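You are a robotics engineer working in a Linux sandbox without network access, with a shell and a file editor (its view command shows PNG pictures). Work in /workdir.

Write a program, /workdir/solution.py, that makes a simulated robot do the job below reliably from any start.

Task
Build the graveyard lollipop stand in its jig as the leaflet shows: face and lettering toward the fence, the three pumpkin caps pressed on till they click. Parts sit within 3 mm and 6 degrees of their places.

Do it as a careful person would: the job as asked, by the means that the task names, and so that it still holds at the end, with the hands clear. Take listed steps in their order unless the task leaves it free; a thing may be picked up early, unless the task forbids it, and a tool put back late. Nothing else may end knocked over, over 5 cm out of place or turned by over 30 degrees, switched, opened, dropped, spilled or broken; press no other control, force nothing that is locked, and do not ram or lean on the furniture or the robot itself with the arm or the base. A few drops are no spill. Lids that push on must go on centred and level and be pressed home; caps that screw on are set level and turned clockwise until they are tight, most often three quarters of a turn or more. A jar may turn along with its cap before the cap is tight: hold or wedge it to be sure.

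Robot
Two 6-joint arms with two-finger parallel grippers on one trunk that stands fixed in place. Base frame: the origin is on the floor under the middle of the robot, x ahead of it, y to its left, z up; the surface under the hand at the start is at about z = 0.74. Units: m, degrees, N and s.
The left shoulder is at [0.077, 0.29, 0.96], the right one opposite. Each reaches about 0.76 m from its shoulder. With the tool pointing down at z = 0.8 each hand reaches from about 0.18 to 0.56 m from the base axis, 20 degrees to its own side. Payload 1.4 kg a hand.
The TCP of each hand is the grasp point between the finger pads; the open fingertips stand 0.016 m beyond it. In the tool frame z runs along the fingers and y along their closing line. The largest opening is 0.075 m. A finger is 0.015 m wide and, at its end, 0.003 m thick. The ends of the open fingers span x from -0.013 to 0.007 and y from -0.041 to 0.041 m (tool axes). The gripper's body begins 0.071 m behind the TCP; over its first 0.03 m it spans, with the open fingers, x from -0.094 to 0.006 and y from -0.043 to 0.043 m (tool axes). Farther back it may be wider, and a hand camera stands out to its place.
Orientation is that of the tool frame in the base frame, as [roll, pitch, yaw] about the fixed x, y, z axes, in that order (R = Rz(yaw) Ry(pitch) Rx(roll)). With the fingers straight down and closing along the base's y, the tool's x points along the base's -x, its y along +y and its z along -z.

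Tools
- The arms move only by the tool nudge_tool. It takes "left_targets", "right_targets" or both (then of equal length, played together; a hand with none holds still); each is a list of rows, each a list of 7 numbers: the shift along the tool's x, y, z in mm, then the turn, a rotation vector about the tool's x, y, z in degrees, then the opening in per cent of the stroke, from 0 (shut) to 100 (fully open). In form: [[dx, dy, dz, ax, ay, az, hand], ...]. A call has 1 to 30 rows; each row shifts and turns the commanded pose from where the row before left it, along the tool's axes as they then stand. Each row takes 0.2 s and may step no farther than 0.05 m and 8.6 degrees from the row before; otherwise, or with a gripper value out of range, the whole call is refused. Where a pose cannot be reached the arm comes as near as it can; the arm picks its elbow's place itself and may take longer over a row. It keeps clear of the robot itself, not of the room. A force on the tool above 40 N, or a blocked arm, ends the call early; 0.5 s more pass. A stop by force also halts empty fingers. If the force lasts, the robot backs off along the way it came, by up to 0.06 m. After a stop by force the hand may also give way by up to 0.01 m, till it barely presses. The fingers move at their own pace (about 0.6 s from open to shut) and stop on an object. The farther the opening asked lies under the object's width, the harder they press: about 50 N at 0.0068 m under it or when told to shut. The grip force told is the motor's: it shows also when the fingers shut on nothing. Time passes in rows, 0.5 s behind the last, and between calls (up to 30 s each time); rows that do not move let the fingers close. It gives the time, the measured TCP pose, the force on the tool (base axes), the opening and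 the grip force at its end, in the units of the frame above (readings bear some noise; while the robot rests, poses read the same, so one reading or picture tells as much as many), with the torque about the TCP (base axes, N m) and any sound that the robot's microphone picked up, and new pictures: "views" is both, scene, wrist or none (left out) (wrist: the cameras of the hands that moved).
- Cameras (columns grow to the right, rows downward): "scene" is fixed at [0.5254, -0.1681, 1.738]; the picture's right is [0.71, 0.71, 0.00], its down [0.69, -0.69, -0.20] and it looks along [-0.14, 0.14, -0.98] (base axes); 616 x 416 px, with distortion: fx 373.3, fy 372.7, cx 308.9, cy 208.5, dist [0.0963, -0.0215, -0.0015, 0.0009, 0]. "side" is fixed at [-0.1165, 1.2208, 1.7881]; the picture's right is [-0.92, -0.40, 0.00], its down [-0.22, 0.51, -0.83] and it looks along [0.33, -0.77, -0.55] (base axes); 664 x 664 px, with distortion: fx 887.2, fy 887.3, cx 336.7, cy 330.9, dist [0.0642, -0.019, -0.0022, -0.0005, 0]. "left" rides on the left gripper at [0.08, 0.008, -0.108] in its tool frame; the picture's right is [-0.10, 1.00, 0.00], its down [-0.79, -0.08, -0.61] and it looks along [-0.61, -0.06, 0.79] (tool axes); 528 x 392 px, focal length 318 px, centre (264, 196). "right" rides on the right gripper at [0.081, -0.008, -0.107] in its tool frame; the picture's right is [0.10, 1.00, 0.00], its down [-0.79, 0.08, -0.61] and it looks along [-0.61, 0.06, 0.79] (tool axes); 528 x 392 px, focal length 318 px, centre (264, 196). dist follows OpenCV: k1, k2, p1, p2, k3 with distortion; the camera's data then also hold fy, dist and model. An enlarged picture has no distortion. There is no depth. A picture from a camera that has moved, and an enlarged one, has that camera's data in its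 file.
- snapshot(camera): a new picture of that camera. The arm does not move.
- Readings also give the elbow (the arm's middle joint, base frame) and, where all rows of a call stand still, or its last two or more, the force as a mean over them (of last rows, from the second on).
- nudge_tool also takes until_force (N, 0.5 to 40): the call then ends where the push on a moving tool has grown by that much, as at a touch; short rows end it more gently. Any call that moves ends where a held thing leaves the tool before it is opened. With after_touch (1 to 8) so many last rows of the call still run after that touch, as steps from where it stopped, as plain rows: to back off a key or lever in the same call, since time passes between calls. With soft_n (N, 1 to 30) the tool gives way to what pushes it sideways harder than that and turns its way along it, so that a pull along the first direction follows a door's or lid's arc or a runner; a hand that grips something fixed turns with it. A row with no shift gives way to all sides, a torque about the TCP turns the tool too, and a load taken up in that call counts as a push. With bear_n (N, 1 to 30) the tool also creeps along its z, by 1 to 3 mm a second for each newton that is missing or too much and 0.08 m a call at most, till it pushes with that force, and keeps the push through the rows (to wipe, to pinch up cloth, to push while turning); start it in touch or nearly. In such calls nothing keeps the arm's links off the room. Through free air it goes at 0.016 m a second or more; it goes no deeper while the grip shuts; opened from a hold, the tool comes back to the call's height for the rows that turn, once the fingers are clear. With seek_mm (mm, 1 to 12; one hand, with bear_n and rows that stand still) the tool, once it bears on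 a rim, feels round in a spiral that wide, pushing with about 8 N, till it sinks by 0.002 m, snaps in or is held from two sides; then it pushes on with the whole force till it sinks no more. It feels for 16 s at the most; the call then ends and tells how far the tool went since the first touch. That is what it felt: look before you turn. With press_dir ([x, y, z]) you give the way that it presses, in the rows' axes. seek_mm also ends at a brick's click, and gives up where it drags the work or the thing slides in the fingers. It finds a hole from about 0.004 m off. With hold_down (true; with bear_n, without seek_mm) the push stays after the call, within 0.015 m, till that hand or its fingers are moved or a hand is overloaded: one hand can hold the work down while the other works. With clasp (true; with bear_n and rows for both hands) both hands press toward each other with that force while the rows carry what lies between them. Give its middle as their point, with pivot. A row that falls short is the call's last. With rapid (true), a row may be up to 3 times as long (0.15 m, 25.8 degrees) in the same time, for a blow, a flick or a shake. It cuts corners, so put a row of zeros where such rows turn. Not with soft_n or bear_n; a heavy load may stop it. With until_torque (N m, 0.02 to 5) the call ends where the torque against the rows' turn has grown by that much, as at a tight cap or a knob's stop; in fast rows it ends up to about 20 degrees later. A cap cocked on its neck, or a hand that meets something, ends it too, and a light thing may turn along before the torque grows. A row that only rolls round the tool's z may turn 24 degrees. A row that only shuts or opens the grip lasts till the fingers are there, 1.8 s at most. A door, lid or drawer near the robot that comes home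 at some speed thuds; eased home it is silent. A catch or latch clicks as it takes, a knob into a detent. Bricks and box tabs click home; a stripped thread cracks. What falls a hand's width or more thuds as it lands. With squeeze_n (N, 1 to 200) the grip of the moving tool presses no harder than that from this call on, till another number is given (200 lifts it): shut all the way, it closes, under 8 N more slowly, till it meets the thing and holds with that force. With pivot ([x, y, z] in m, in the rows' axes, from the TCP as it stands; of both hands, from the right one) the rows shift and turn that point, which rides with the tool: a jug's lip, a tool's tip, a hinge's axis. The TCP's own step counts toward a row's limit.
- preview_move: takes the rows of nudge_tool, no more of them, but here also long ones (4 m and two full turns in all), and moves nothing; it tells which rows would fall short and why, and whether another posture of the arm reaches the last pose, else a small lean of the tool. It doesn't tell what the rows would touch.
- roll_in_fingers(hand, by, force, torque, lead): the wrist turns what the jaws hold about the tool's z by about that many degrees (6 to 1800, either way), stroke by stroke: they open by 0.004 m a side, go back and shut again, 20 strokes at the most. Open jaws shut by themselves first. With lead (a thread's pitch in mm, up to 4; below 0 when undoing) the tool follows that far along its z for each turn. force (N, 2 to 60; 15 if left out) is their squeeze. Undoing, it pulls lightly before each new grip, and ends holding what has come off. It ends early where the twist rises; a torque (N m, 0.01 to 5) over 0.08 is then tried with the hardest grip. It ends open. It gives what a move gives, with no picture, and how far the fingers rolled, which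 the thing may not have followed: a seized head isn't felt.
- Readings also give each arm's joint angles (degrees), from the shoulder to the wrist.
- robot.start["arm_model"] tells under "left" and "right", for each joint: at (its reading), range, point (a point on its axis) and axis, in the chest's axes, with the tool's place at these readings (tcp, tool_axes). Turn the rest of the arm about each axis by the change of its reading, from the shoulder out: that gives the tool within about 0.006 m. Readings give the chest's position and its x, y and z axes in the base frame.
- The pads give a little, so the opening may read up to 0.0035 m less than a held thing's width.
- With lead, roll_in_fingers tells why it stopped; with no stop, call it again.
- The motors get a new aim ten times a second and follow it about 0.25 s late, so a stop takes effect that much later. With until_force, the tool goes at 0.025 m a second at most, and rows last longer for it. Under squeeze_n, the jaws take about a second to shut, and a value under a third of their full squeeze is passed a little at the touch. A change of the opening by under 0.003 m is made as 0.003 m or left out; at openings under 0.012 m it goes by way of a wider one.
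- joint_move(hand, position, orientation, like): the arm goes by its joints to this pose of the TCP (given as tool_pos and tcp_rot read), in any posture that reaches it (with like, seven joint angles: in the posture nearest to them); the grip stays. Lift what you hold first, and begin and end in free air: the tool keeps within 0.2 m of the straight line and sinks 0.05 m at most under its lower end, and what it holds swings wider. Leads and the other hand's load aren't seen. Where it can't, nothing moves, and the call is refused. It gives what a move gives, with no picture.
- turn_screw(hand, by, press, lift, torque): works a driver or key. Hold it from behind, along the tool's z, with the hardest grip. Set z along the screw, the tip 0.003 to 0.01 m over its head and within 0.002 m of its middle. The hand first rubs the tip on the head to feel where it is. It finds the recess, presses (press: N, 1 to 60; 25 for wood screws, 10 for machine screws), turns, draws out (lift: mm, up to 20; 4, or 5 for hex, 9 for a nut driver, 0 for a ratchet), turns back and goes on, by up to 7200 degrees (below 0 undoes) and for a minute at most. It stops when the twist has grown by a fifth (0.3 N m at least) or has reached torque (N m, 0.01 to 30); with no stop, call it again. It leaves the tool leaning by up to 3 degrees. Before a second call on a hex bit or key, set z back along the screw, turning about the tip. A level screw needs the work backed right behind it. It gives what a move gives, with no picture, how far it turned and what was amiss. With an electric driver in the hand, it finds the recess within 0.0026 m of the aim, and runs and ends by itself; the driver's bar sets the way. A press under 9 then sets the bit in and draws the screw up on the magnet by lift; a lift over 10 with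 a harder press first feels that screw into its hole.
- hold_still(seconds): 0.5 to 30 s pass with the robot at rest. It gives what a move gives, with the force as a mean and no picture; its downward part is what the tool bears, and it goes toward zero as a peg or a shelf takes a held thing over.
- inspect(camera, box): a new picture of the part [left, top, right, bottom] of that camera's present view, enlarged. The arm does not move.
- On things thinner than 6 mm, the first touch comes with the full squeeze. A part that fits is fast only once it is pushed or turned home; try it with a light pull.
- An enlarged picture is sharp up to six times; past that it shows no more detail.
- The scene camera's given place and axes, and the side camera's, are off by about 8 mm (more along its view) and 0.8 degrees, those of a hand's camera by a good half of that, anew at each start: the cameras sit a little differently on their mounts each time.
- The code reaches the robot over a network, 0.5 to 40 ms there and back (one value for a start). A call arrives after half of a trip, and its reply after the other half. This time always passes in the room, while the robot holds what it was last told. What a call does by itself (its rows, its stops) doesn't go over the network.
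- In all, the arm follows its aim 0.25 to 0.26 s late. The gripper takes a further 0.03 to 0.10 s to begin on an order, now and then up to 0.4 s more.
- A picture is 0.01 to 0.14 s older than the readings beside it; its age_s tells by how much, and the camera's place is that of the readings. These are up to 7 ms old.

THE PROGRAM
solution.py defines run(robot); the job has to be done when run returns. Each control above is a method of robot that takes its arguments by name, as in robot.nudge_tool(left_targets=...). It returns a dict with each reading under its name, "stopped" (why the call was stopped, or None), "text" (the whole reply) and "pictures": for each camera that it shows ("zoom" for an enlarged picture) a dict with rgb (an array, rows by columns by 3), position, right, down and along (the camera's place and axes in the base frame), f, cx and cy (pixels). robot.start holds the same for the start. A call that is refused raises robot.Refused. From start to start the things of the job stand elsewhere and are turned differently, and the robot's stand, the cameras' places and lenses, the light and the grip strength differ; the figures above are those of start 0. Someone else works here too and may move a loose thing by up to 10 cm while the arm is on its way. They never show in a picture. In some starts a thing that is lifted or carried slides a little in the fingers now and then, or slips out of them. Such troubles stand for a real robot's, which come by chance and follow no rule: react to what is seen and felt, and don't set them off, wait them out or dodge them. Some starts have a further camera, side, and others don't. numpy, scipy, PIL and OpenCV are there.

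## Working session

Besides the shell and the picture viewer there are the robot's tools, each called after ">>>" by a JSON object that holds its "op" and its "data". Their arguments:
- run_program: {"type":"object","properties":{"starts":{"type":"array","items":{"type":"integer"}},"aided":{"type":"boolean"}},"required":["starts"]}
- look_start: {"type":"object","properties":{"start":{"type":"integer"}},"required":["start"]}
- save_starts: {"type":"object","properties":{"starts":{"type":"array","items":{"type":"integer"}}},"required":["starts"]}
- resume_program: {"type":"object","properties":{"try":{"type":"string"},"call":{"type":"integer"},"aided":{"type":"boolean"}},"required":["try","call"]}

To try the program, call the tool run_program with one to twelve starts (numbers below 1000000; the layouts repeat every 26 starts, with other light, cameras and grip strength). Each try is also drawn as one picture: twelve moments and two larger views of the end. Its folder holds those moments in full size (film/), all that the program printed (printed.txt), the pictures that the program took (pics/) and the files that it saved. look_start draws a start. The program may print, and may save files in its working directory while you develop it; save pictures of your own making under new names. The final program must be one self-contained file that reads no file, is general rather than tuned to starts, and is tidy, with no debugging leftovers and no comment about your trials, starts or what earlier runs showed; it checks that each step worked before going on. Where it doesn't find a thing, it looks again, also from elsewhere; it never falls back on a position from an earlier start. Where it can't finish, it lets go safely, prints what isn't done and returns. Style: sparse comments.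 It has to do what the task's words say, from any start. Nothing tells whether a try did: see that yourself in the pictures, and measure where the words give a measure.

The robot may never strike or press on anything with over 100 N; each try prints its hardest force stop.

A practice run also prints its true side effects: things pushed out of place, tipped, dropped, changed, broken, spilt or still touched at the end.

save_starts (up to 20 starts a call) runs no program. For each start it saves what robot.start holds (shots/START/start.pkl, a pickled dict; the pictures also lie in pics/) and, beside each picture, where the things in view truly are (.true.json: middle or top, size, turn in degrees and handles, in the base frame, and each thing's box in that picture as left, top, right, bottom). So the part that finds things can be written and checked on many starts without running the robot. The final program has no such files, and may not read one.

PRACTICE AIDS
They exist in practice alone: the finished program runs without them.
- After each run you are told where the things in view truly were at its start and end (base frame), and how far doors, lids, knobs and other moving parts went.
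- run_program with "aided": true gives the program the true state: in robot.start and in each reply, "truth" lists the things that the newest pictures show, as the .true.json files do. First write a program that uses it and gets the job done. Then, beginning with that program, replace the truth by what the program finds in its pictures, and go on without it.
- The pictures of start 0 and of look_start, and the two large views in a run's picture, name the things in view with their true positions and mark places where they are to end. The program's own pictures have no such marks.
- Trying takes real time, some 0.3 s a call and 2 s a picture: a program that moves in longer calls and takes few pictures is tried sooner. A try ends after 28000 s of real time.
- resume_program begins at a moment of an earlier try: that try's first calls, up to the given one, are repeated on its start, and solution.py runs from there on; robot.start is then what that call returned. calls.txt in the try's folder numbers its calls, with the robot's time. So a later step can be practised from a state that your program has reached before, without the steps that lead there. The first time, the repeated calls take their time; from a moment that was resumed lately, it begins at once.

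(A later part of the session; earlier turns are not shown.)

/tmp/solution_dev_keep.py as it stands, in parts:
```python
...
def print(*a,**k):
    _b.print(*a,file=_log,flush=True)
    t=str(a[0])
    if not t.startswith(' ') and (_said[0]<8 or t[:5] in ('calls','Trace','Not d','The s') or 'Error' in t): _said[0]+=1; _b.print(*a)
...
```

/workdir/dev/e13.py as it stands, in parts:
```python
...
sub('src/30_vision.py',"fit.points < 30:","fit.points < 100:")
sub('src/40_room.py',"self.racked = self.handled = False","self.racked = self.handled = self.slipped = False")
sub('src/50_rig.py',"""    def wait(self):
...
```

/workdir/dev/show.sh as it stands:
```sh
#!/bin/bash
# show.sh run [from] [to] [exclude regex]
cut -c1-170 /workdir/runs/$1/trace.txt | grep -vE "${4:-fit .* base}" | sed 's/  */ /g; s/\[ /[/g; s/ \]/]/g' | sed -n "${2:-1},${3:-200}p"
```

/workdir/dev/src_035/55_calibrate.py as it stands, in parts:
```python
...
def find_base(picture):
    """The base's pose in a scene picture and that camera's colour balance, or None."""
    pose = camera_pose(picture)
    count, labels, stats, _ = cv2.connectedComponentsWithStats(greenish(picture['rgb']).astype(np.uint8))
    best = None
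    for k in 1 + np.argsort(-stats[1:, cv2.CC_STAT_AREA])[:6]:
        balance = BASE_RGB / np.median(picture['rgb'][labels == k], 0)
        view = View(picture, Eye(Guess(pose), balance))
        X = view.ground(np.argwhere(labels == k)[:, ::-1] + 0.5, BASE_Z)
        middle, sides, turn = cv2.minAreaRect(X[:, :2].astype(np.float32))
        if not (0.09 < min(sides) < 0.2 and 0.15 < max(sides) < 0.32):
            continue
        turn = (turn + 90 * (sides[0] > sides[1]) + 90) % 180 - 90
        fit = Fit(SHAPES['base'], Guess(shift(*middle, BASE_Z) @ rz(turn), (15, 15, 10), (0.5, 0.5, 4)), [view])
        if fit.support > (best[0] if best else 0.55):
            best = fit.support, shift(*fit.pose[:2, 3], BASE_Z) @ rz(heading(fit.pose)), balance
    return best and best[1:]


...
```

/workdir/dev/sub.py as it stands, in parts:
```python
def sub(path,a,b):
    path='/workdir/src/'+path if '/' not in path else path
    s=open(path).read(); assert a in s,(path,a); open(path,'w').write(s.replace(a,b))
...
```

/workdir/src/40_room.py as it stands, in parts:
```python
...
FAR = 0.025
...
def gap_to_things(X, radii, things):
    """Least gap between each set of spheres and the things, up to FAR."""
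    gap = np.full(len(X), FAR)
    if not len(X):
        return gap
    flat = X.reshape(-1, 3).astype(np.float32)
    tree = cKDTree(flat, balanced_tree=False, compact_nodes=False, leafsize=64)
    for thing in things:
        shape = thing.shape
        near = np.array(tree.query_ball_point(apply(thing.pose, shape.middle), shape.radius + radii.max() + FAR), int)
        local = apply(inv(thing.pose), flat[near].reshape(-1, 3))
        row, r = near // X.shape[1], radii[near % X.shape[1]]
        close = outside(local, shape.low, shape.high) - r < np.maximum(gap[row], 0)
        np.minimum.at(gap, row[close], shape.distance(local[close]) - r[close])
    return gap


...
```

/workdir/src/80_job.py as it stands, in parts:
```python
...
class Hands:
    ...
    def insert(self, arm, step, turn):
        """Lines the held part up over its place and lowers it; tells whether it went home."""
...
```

```bash
cd /workdir; cat runs/036_start36/printed.txt | tail -5; tail -12 runs/036_start36/trace.txt | cut -c1-150; tail -3 runs/036_start36/calls.txt | cut -c1-200; dmesg 2>/dev/null | tail -3; for s in 26 31 32 35 38; do echo "== $s"; grep -E "WHICH|INJECT|fallen|^[a-zA-Z]| STEP|checkpoint [0-9]" runs/036_start$s/trace.txt | awk '/ STEP/{printf "\n%s %s ",$2,$3;next} /checkpoint/{printf "@%s ",$4;next} {gsub(/ +/," "); printf "| %s ",substr($0,1,60)}' | awk '/\|/{print;next}{printf "%s",$0}' | cut -c1-700; done
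```

```text
    result 197.2 [ -91.6 -174.8   -7.6] lean -0.0 0.4 yaw -6
  [226] pick right pegged w9 play 14 tilt 30 at [-0. -3. 31.]
      fit 39 pegged sup 0.84/0.84 n 303 z [-0.7 -0.5  0.4  0.2  0.1 -0.2] sd 0.84
      fit 40 pegged sup 0.88/0.83 n 1517 z [-0.  -0.2 -0.5 -0.2 -0.   0. ] sd 0.69
    shut [-0.4  0.  -0.1] [-0.3  0.2 -0.1  0.  -0.1  0.2] F [0.4 0.9 0.3] w 8.7 
  [247] insert right tilt 30 at [-0. -2. 31.]
   INJECT pegged at [ -7. -76. 131.] tilt 17
 injected
  [254] recover 
  [255] let_go right w 0.0 F [ 1.5 -0.1  0.1]
  checkpoint slip0 call 260
    fallen pegged 0.3
267 461.7 s inspect
268 461.7 s inspect
269 461.7 s inspect
== 26
|  WHICH [0, 6, 10, 2] 
0 pegged @225 |  INJECT pegged at [ 27. -169. 91.] tilt 1 |  fallen pegged 0.59 | the pegged is not where it was |  fallen pegged 0.65 | the pegged is not where it was |  fallen pegged 0.43 
1 forked @501 2 yellow @631 |  fallen purple 0.57 |  INJECT yellow at [-230. 172. 26.] tilt 95 |  fallen yellow 0.55 
3 purple @821 4 red @941 5 ghost @1131 6 round @1255 |  INJECT round at [ -38. -107. 158.] tilt 4 |  fallen round 0.71 
7 pointed @1427 8 cross @1511 9 post @1599 10 post @1691 |  INJECT post at [103. 57. 146.] tilt 12 |  fallen post 0.3 
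11 post @1867 12 rail @1964 13 cap @2179 14 cap @2283 15 cap @2399 | The stand is built. | calls 2582 real 4259 in calls 3310 
== 31
|  WHICH [0, 5, 10, 4] 
0 pegged @208 |  INJECT pegged at [ 23. -168. 90.] tilt 43 |  fallen pegged 0.32 |  fallen purple 0.54 
1 forked @352 2 yellow @472 | the yellow does not go in | the yellow does not go in | the yellow does not go in 
3 purple @1148 4 red @1330 |  INJECT red at [ -8. 3. 103.] tilt 24 |  fallen red 0.55 
5 ghost @1730 |  INJECT ghost at [ 46. -129. 260.] tilt 30 |  fallen ghost 0.7 
6 round @2158 7 pointed @2254 8 cross @2350 9 post @2436 10 post @2536 |  INJECT post at [-110. 102. 44.] tilt 1 |  fallen post 0.33 | the right arm was stopped: stopped in row 8 (right hand): th 
11 post @2852 12 rail @2938 | the place of the purple is out of reach | no proper hold of the rail 
13 cap @3334 14 cap @3510 15 cap @3598 | Not done: post | calls 3864 real 6739 in calls 5688 
== 32
|  WHICH [1, 6, 9, 2] 
0 pegged @132 1 forked @218 |  INJECT forked at [ 39. -146. 192.] tilt 8 | the forked is not where it seemed to be |  fallen forked 0.43 | no way to take the forked | no way to take the forked | no way to take the forked | no way to take the forked | no way to take the forked | no way to take the forked | no way to take the forked | no way to take the forked | no way to take the forked | no way to take the forked | no way to take the forked | no way to take the forked | no way to take the forked | no way to take the forked | no way to take the forked | no way to take the forked | no way to take the forked | no way to take the forked | no way to take the forked | Not d: step forked 
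2 yellow @755 |  INJECT yellow at [46. 83. 50.] tilt 67 |  fallen yellow 0.53 
3 purple @949 4 red @1058 5 ghost @1149 6 round @1274 |  INJECT round at [ -88. -167. 83.] tilt 26 |  fallen round 0.55 
7 pointed @1454 | the left arm cannot go on | no free way for the arm 
8 cross @1584 9 post @1673 |  INJECT post at [-167. 51. 56.] tilt 0 |  fallen post 0.31 
10 post @1974 11 post @2081 12 rail @2303 13 cap @2768 14 cap @2865 15 cap @2982 | the cap is not where it seemed to be | Not done: forked | calls 3160 real 5482 in calls 4167 
== 35
|  WHICH [1, 6, 12, 2] |  fallen purple 0.55 
0 pegged @213 1 forked @297 |  INJECT forked at [ -44. -202. 127.] tilt 20 |  fallen forked 0.23 
2 yellow @555 |  INJECT yellow at [ 42. 145. 54.] tilt 38 |  fallen yellow 0.46 
3 purple @834 4 red @967 5 ghost @1105 6 round @1216 |  INJECT round at [ -40. -156. 123.] tilt 3 |  fallen round 0.71 
7 pointed @1391 8 cross @1475 9 post @1562 10 post @1655 11 post @1745 12 rail @1833 | the left arm was stopped: stopped in row 2 (left hand): the  |  INJECT rail at [-105. 13. 26.] tilt 0 |  fallen rail 0.81 
13 cap @2213 14 cap @2319 15 cap @2408 | The stand is built. | calls 2560 real 4146 in calls 3246 
== 38
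|  WHICH [1, 6, 11, 4] 
0 pegged @134 1 forked @214 |  INJECT forked at [-34. 99. 141.] tilt 66 |  fallen forked 0.26 
2 yellow @451 3 purple @544 | the place of the purple is out of reach 
4 red @818 |  INJECT red at [33. 32. 79.] tilt 0 |  fallen red 0.59 
5 ghost @1036 6 round @1269 |  INJECT round at [-94. -4. 96.] tilt 17 |  fallen round 0.69 
7 pointed @1445 8 cross @1544 9 post @1633 10 post @1726 11 post @2022 |  INJECT post at [-227. 94. 90.] tilt 89 |  fallen post 0.27 
12 rail @2198 13 cap @2322 14 cap @2475 15 cap @2562 | the place of the purple is out of reach | The stand is built. | calls 2936 real 4902 in calls 3951 
```

```bash
cd /workdir && python3 - <<'EOF'
import sys; sys.path.insert(0,'dev')
from sub import sub
sub('src/40_room.py','''    gap = np.full(len(X), FAR)
    if not len(X):
        return gap
''','''    if len(X) > 600:
        return np.concatenate([gap_to_things(batch, radii, things) for batch in np.array_split(X, len(X) // 600 + 1)])
    gap = np.full(len(X), FAR)
    if not len(X):
        return gap
''')
sub('src/55_calibrate.py',"BASE_RGB / np.median(picture['rgb'][labels == k], 0)","BASE_RGB / np.maximum(np.median(picture['rgb'][labels == k], 0), 1)")
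EOF
./build.sh dev/trace.py dev/harness.py; python3 /tmp/m2.py | sort -k5 -n | tail -2; cat dev/brief.sh; dev/brief.sh 036_start31 "STEP 2" "STEP 3" | head -70 | cut -c1-130
```

```text
2964 solution.py
stretch rss 366 max 426 traced [105, 218]
vantage rss 366 max 426 traced [105, 125]
#!/bin/bash
# brief.sh run fromRegex toRegex : compact trace
/workdir/dev/show.sh $1 1 9000 "fit .*base|find |survey|checkpoint|let_go|shut|push|${4:-xxx}" | awk -v a="$2" -v b="$3" '$0~a{p=1} p&&$0~b{exit} p' | sed 's/F \[[^]]*\]//; s/ z \[.*//; s/hover \[[^]]*\]/hov/' | cut -c1-100 | awk '/ fit /{printf "%s:%s%s ",$2,substr($3,1,2),substr($5,2,3); next} {print}'
 STEP 2 yellow
 [482] examine yellow [-248. 108. -15.] tilt 83
85:ye.94 86:ye.96 87:ye.94 88:ye.32 89:ye.32  result 267.3 [-211.9 -16.3 -4.2] lean -56.3 8.6 yaw 164
 [494] pick right yellow w26 play 14 tilt 13 at [0. 0. 90.]
90:ye.99 91:ye.79  [518] insert right tilt 70 at [-0. 0. 90.]
94:ye.94  hov [-0.4 -2.1 33.1 -0.6 0.4 -0.]  w 24.3 
97:ye.95  hov [0.1 0.6 23.6 0.4 -0.2 0.2]  w 24.3 
 lower 14.6 [2.9 2.8 22. 0.8 -0.7 -0.1]  w 24.3 
 circle 22.0 [0.9 0.4 22.3 0.2 -0.1 0.]  w 24.3 
 lower 13.3 [3.3 3. 21.8 0.7 -0.6 -0.2]  w 24.3 
 circle 21.8 [0.6 0.7 22.3 0.1 -0.1 -0.1]  w 24.3 
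100:ye.95  hov [-3.2 -0.8 21.8 -0.1 0.6 -0.2]  w 24.3 
103:ye.92  hov [0.1 0.5 26. -0.1 -0.2 -0.]  w 24.3 
 lower 17.0 [0.8 1.1 20.8 0.3 -0.3 -0.1]  w 24.3 
 lower 11.8 [3.6 3.4 20.6 0.9 -1. -0.3]  w 24.3 
 circle 20.6 [0.4 -0. 20.7 0.1 0.1 -0.2]  w 24.3 
 lower 11.7 [2.8 2.2 20.5 0.7 -0.5 -0.5]  w 24.3 
 circle 20.5 [-0.2 0.3 20.9 0.1 0.1 -0.2]  w 24.3 
106:ye.95  hov [3.1 -0.2 24.2 -0.1 0. -0.2]  w 24.3 
109:ye.95  hov [0.6 0.5 25.8 0.1 0.2 0.1]  w 24.3 
 lower 16.8 [2.2 1.8 21.4 0.6 -0.5 0.1]  w 24.3 
 lower 12.4 [3.3 3.2 21.6 1. -0.8 -0.]  w 24.3 
 circle 21.6 [-0. -0.5 21.7 -0. -0.2 0.3]  w 24.3 
 lower 12.7 [2.8 2.3 21.4 0.9 -1. -0.]  w 24.3 
 circle 21.4 [-0.1 -0.2 21.5 0. -0.1 0.2]  w 24.3 
112:ye.94  hov [-3.3 -0.2 22.1 -0.1 0.3 -0.4]  w 24.3 
115:ye.95  hov [-0.7 -0.4 22.2 -0.2 0. 0.]  w 24.3 
 lower 13.2 [2.6 2.1 20.2 0.5 -0.5 -0.1]  w 24.3 
 lower 11.2 [4.1 3.6 20.4 1. -1. -0.1]  w 24.3 
 circle 20.4 [0.1 0. 20.9 -0.1 0. 0.2]  w 24.3 
 lower 11.9 [3. 2.5 20.2 0.7 -0.5 -0.]  w 24.3 
 circle 20.2 [0.4 0.7 20.5 0. -0. 0.1]  w 24.3 
the yellow does not go in
 [674] recover 
 [675] insert right tilt 71 at [1. 1. 93.]
118:ye.96  hov [2.9 -0.1 39.2 -0.1 0. -0.1]  w 24.3 
121:ye.93  hov [-0.2 1.5 22.9 0.3 0.2 0.1]  w 24.3 
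124:ye.94  hov [-0.1 -0.2 23.6 -0. 0.2 0.3]  w 24.3 
 lower 14.6 [2.4 2.4 21.2 0.7 -0.8 -0.2]  w 24.3 
 lower 12.2 [3.2 3.1 21. 0.9 -1. -0.2]  w 24.3 
 circle 21.0 [-0. -0.1 21.2 0. -0.2 -0.2]  w 24.3 
 lower 12.2 [3.3 3.2 21.2 0.7 -0.9 -0.3]  w 24.3 
 circle 21.2 [-0.3 -0.7 21.2 -0.3 0. -0.1]  w 24.3 
127:ye.93  hov [-2.4 -2. 24.8 -0.1 0.3 -1.]  w 24.3 
130:ye.95  hov [-0.3 0.4 25.8 -0.1 0. -0.1]  w 24.3 
 lower 16.8 [2. 1.3 22.1 0.3 -0.7 0.2]  w 24.3 
 lower 13.1 [3.6 3.1 22. 0.9 -1.1 -0.1]  w 24.3 
 circle 22.0 [1.2 1.3 22.3 0.4 -0.4 0.]  w 24.3 
 lower 13.3 [3.6 2.6 21.8 0.9 -1.1 -0.2]  w 24.3 
 circle 21.8 [1.2 0.4 22.2 0.2 -0.6 0.2]  w 24.3 
133:ye.93  hov [1.8 1.1 22.5 0.1 0.1 0.5]  w 24.3 
136:ye.93  hov [-1.4 0.2 22.7 -0.2 0.2 0.3]  w 24.3 
 lower 13.7 [1.8 2.3 21.7 0.7 -0.5 -0.1]  w 24.3 
 circle 21.7 [0. -0.2 21.9 -0.1 0. -0.2]  w 24.3 
 lower 12.9 [2.7 1.5 21.4 0.4 -0.4 -0.3]  w 24.3 
 circle 21.4 [0.7 0.2 21.9 0.1 -0.1 -0.1]  w 24.3 
139:ye.92  hov [-2.3 -1.2 22.3 -0.2 0.4 -0.3]  w 24.3 
142:ye.95  hov [-0.8 0.2 23.7 0. 0.2 0.3]  w 24.3 
 lower 14.7 [1.4 0.1 20.5 0.2 -0.5 -0.1]  w 24.3 
 lower 11.5 [3.7 2.2 20.3 0.8 -1. -0.5]  w 24.3 
 circle 20.3 [0.5 -0.7 20.8 -0.1 -0.2 0.1]  w 24.3 
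 lower 11.8 [3.6 1.4 20.3 0.6 -1. -0.2]  w 24.3 
 circle 20.3 [0.3 -1.6 20.8 -0.1 -0. -0.1]  w 24.3 
the yellow does not go in
 [841] recover 
 [842] insert right tilt 73 at [1. 1. 93.]
145:ye.95  hov [0.4 -0.6 35.8 -0.1 0.4 0.1]  w 24.3 
148:ye.93  hov [1.2 0.9 25.3 0.2 -0.1 0.1]  w 24.3 
151:ye.91  hov [0.2 0.1 25.3 -0.1 0.1 0.1]  w 24.3 
 lower 16.3 [1.9 1.4 21.4 0.2 -0.6 -0.2]  w 24.3 
```

```bash
cd /workdir && ls runs/036_start31 | grep -E "fit_(097|103|109|124|13[06]|15[14])" ; python3 - <<'EOF'
import cv2,numpy as np
I=[cv2.imread(f'/workdir/runs/036_start31/fit_{n}_yellow.jpg') for n in ('097','109')]
cv2.imwrite('/tmp/s.png',np.hstack(I)); print(I[0].shape)
EOF
dev/brief.sh 036_start31 "STEP 2" "STEP 3" "lower|circle" | tail -22 | cut -c1-130; grep "fit .* base" runs/036_start31/trace.txt | sed -n 1,200p | awk '$2>=92 && $2<=112' | cut -c1-100
```

```text
fit_097_yellow.jpg
fit_103_yellow.jpg
fit_109_yellow.jpg
fit_124_yellow.jpg
fit_130_yellow.jpg
fit_136_yellow.jpg
fit_151_yellow.jpg
fit_154_yellow.jpg
(784, 1056, 3)
 [841] recover 
 [842] insert right tilt 73 at [1. 1. 93.]
145:ye.95  hov [0.4 -0.6 35.8 -0.1 0.4 0.1]  w 24.3 
148:ye.93  hov [1.2 0.9 25.3 0.2 -0.1 0.1]  w 24.3 
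151:ye.91  hov [0.2 0.1 25.3 -0.1 0.1 0.1]  w 24.3 
154:ye.93  hov [-2.3 -0.3 23.5 0.2 0.5 -0.4]  w 24.3 
157:ye.93  hov [-0.2 -0.5 24. 0.1 -0.1 0.2]  w 24.3 
160:ye.93  hov [3.5 0.3 24. 0.1 -0.3 0.2]  w 24.3 
163:ye.93  hov [0.3 -0.5 24. -0.1 0.1 0.]  w 24.3 
166:ye.93  hov [-3.4 -1.8 23.1 -0.2 0.7 -0.6]  w 24.3 
169:ye.94  hov [-0.3 0.4 23.8 0.2 -0.2 -0.2]  w 24.3 
the yellow does not go in
 [1005] recover 
 [1006] insert right tilt 74 at [1. 1. 93.]
172:ye.94  hov [3.1 0.9 37.3 0. -0.2 -0.]  w 24.3 
175:ye.94  hov [0.4 0.5 26.5 -0. 0.3 0.2]  w 24.3 
178:ye.95  hov [-2.2 -0.7 24.4 -0. 0.5 -0.5]  w 24.3 
181:ye.95  hov [0.3 1.1 25.5 0.1 -0.2 -0.2]  w 24.3 
184:ye.95  hov [1.4 1.4 22.4 0.4 -0. 0.3]  w 24.3 
187:ye.96  hov [1.3 0.2 25.8 0.2 -0.2 0.1]  w 24.3 
190:ye.95  plumb [0. -0.5 -0.7] [-0.2 -0.8 0.3 -0.2 0.1 -1.8]  w 24.3 
193:ye.96  result 2.0 [-0.2 -0.1 0.7] lean -1.6 -0.9 yaw -2
```

View /tmp/s.png

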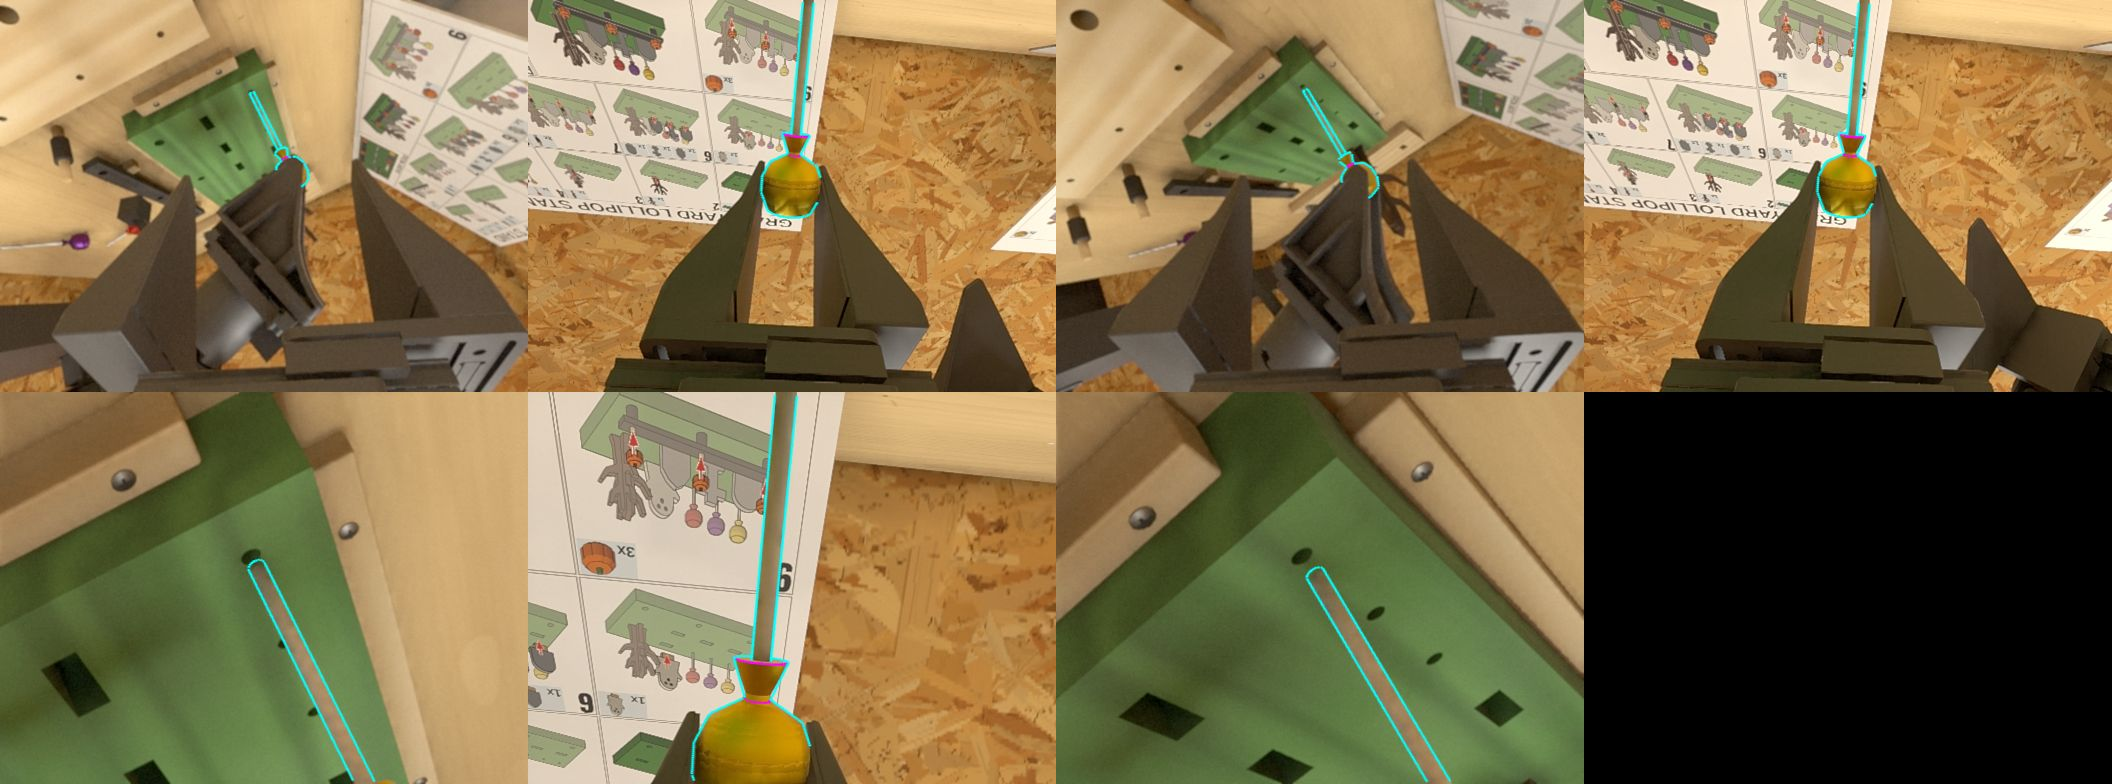

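```bash
cd /workdir && wc -l src/*.py && ls runs | tail -20
```

```text
   245 src/10_geom.py
   158 src/20_shapes.py
   315 src/30_vision.py
   110 src/40_room.py
   452 src/50_rig.py
    69 src/55_calibrate.py
    46 src/60_bench.py
    85 src/62_fallen.py
   246 src/65_survey.py
   346 src/70_plan.py
   423 src/80_job.py
   358 src/90_run.py
  2853 total
034_start10
034_start12
034_start14
034_start15
034_start3
034_start5
034_start6
034_start9
035_start0
035_start12
035_start13
035_start3
035_start5
035_start8
036_start26
036_start31
036_start32
036_start35
036_start36
036_start38
```

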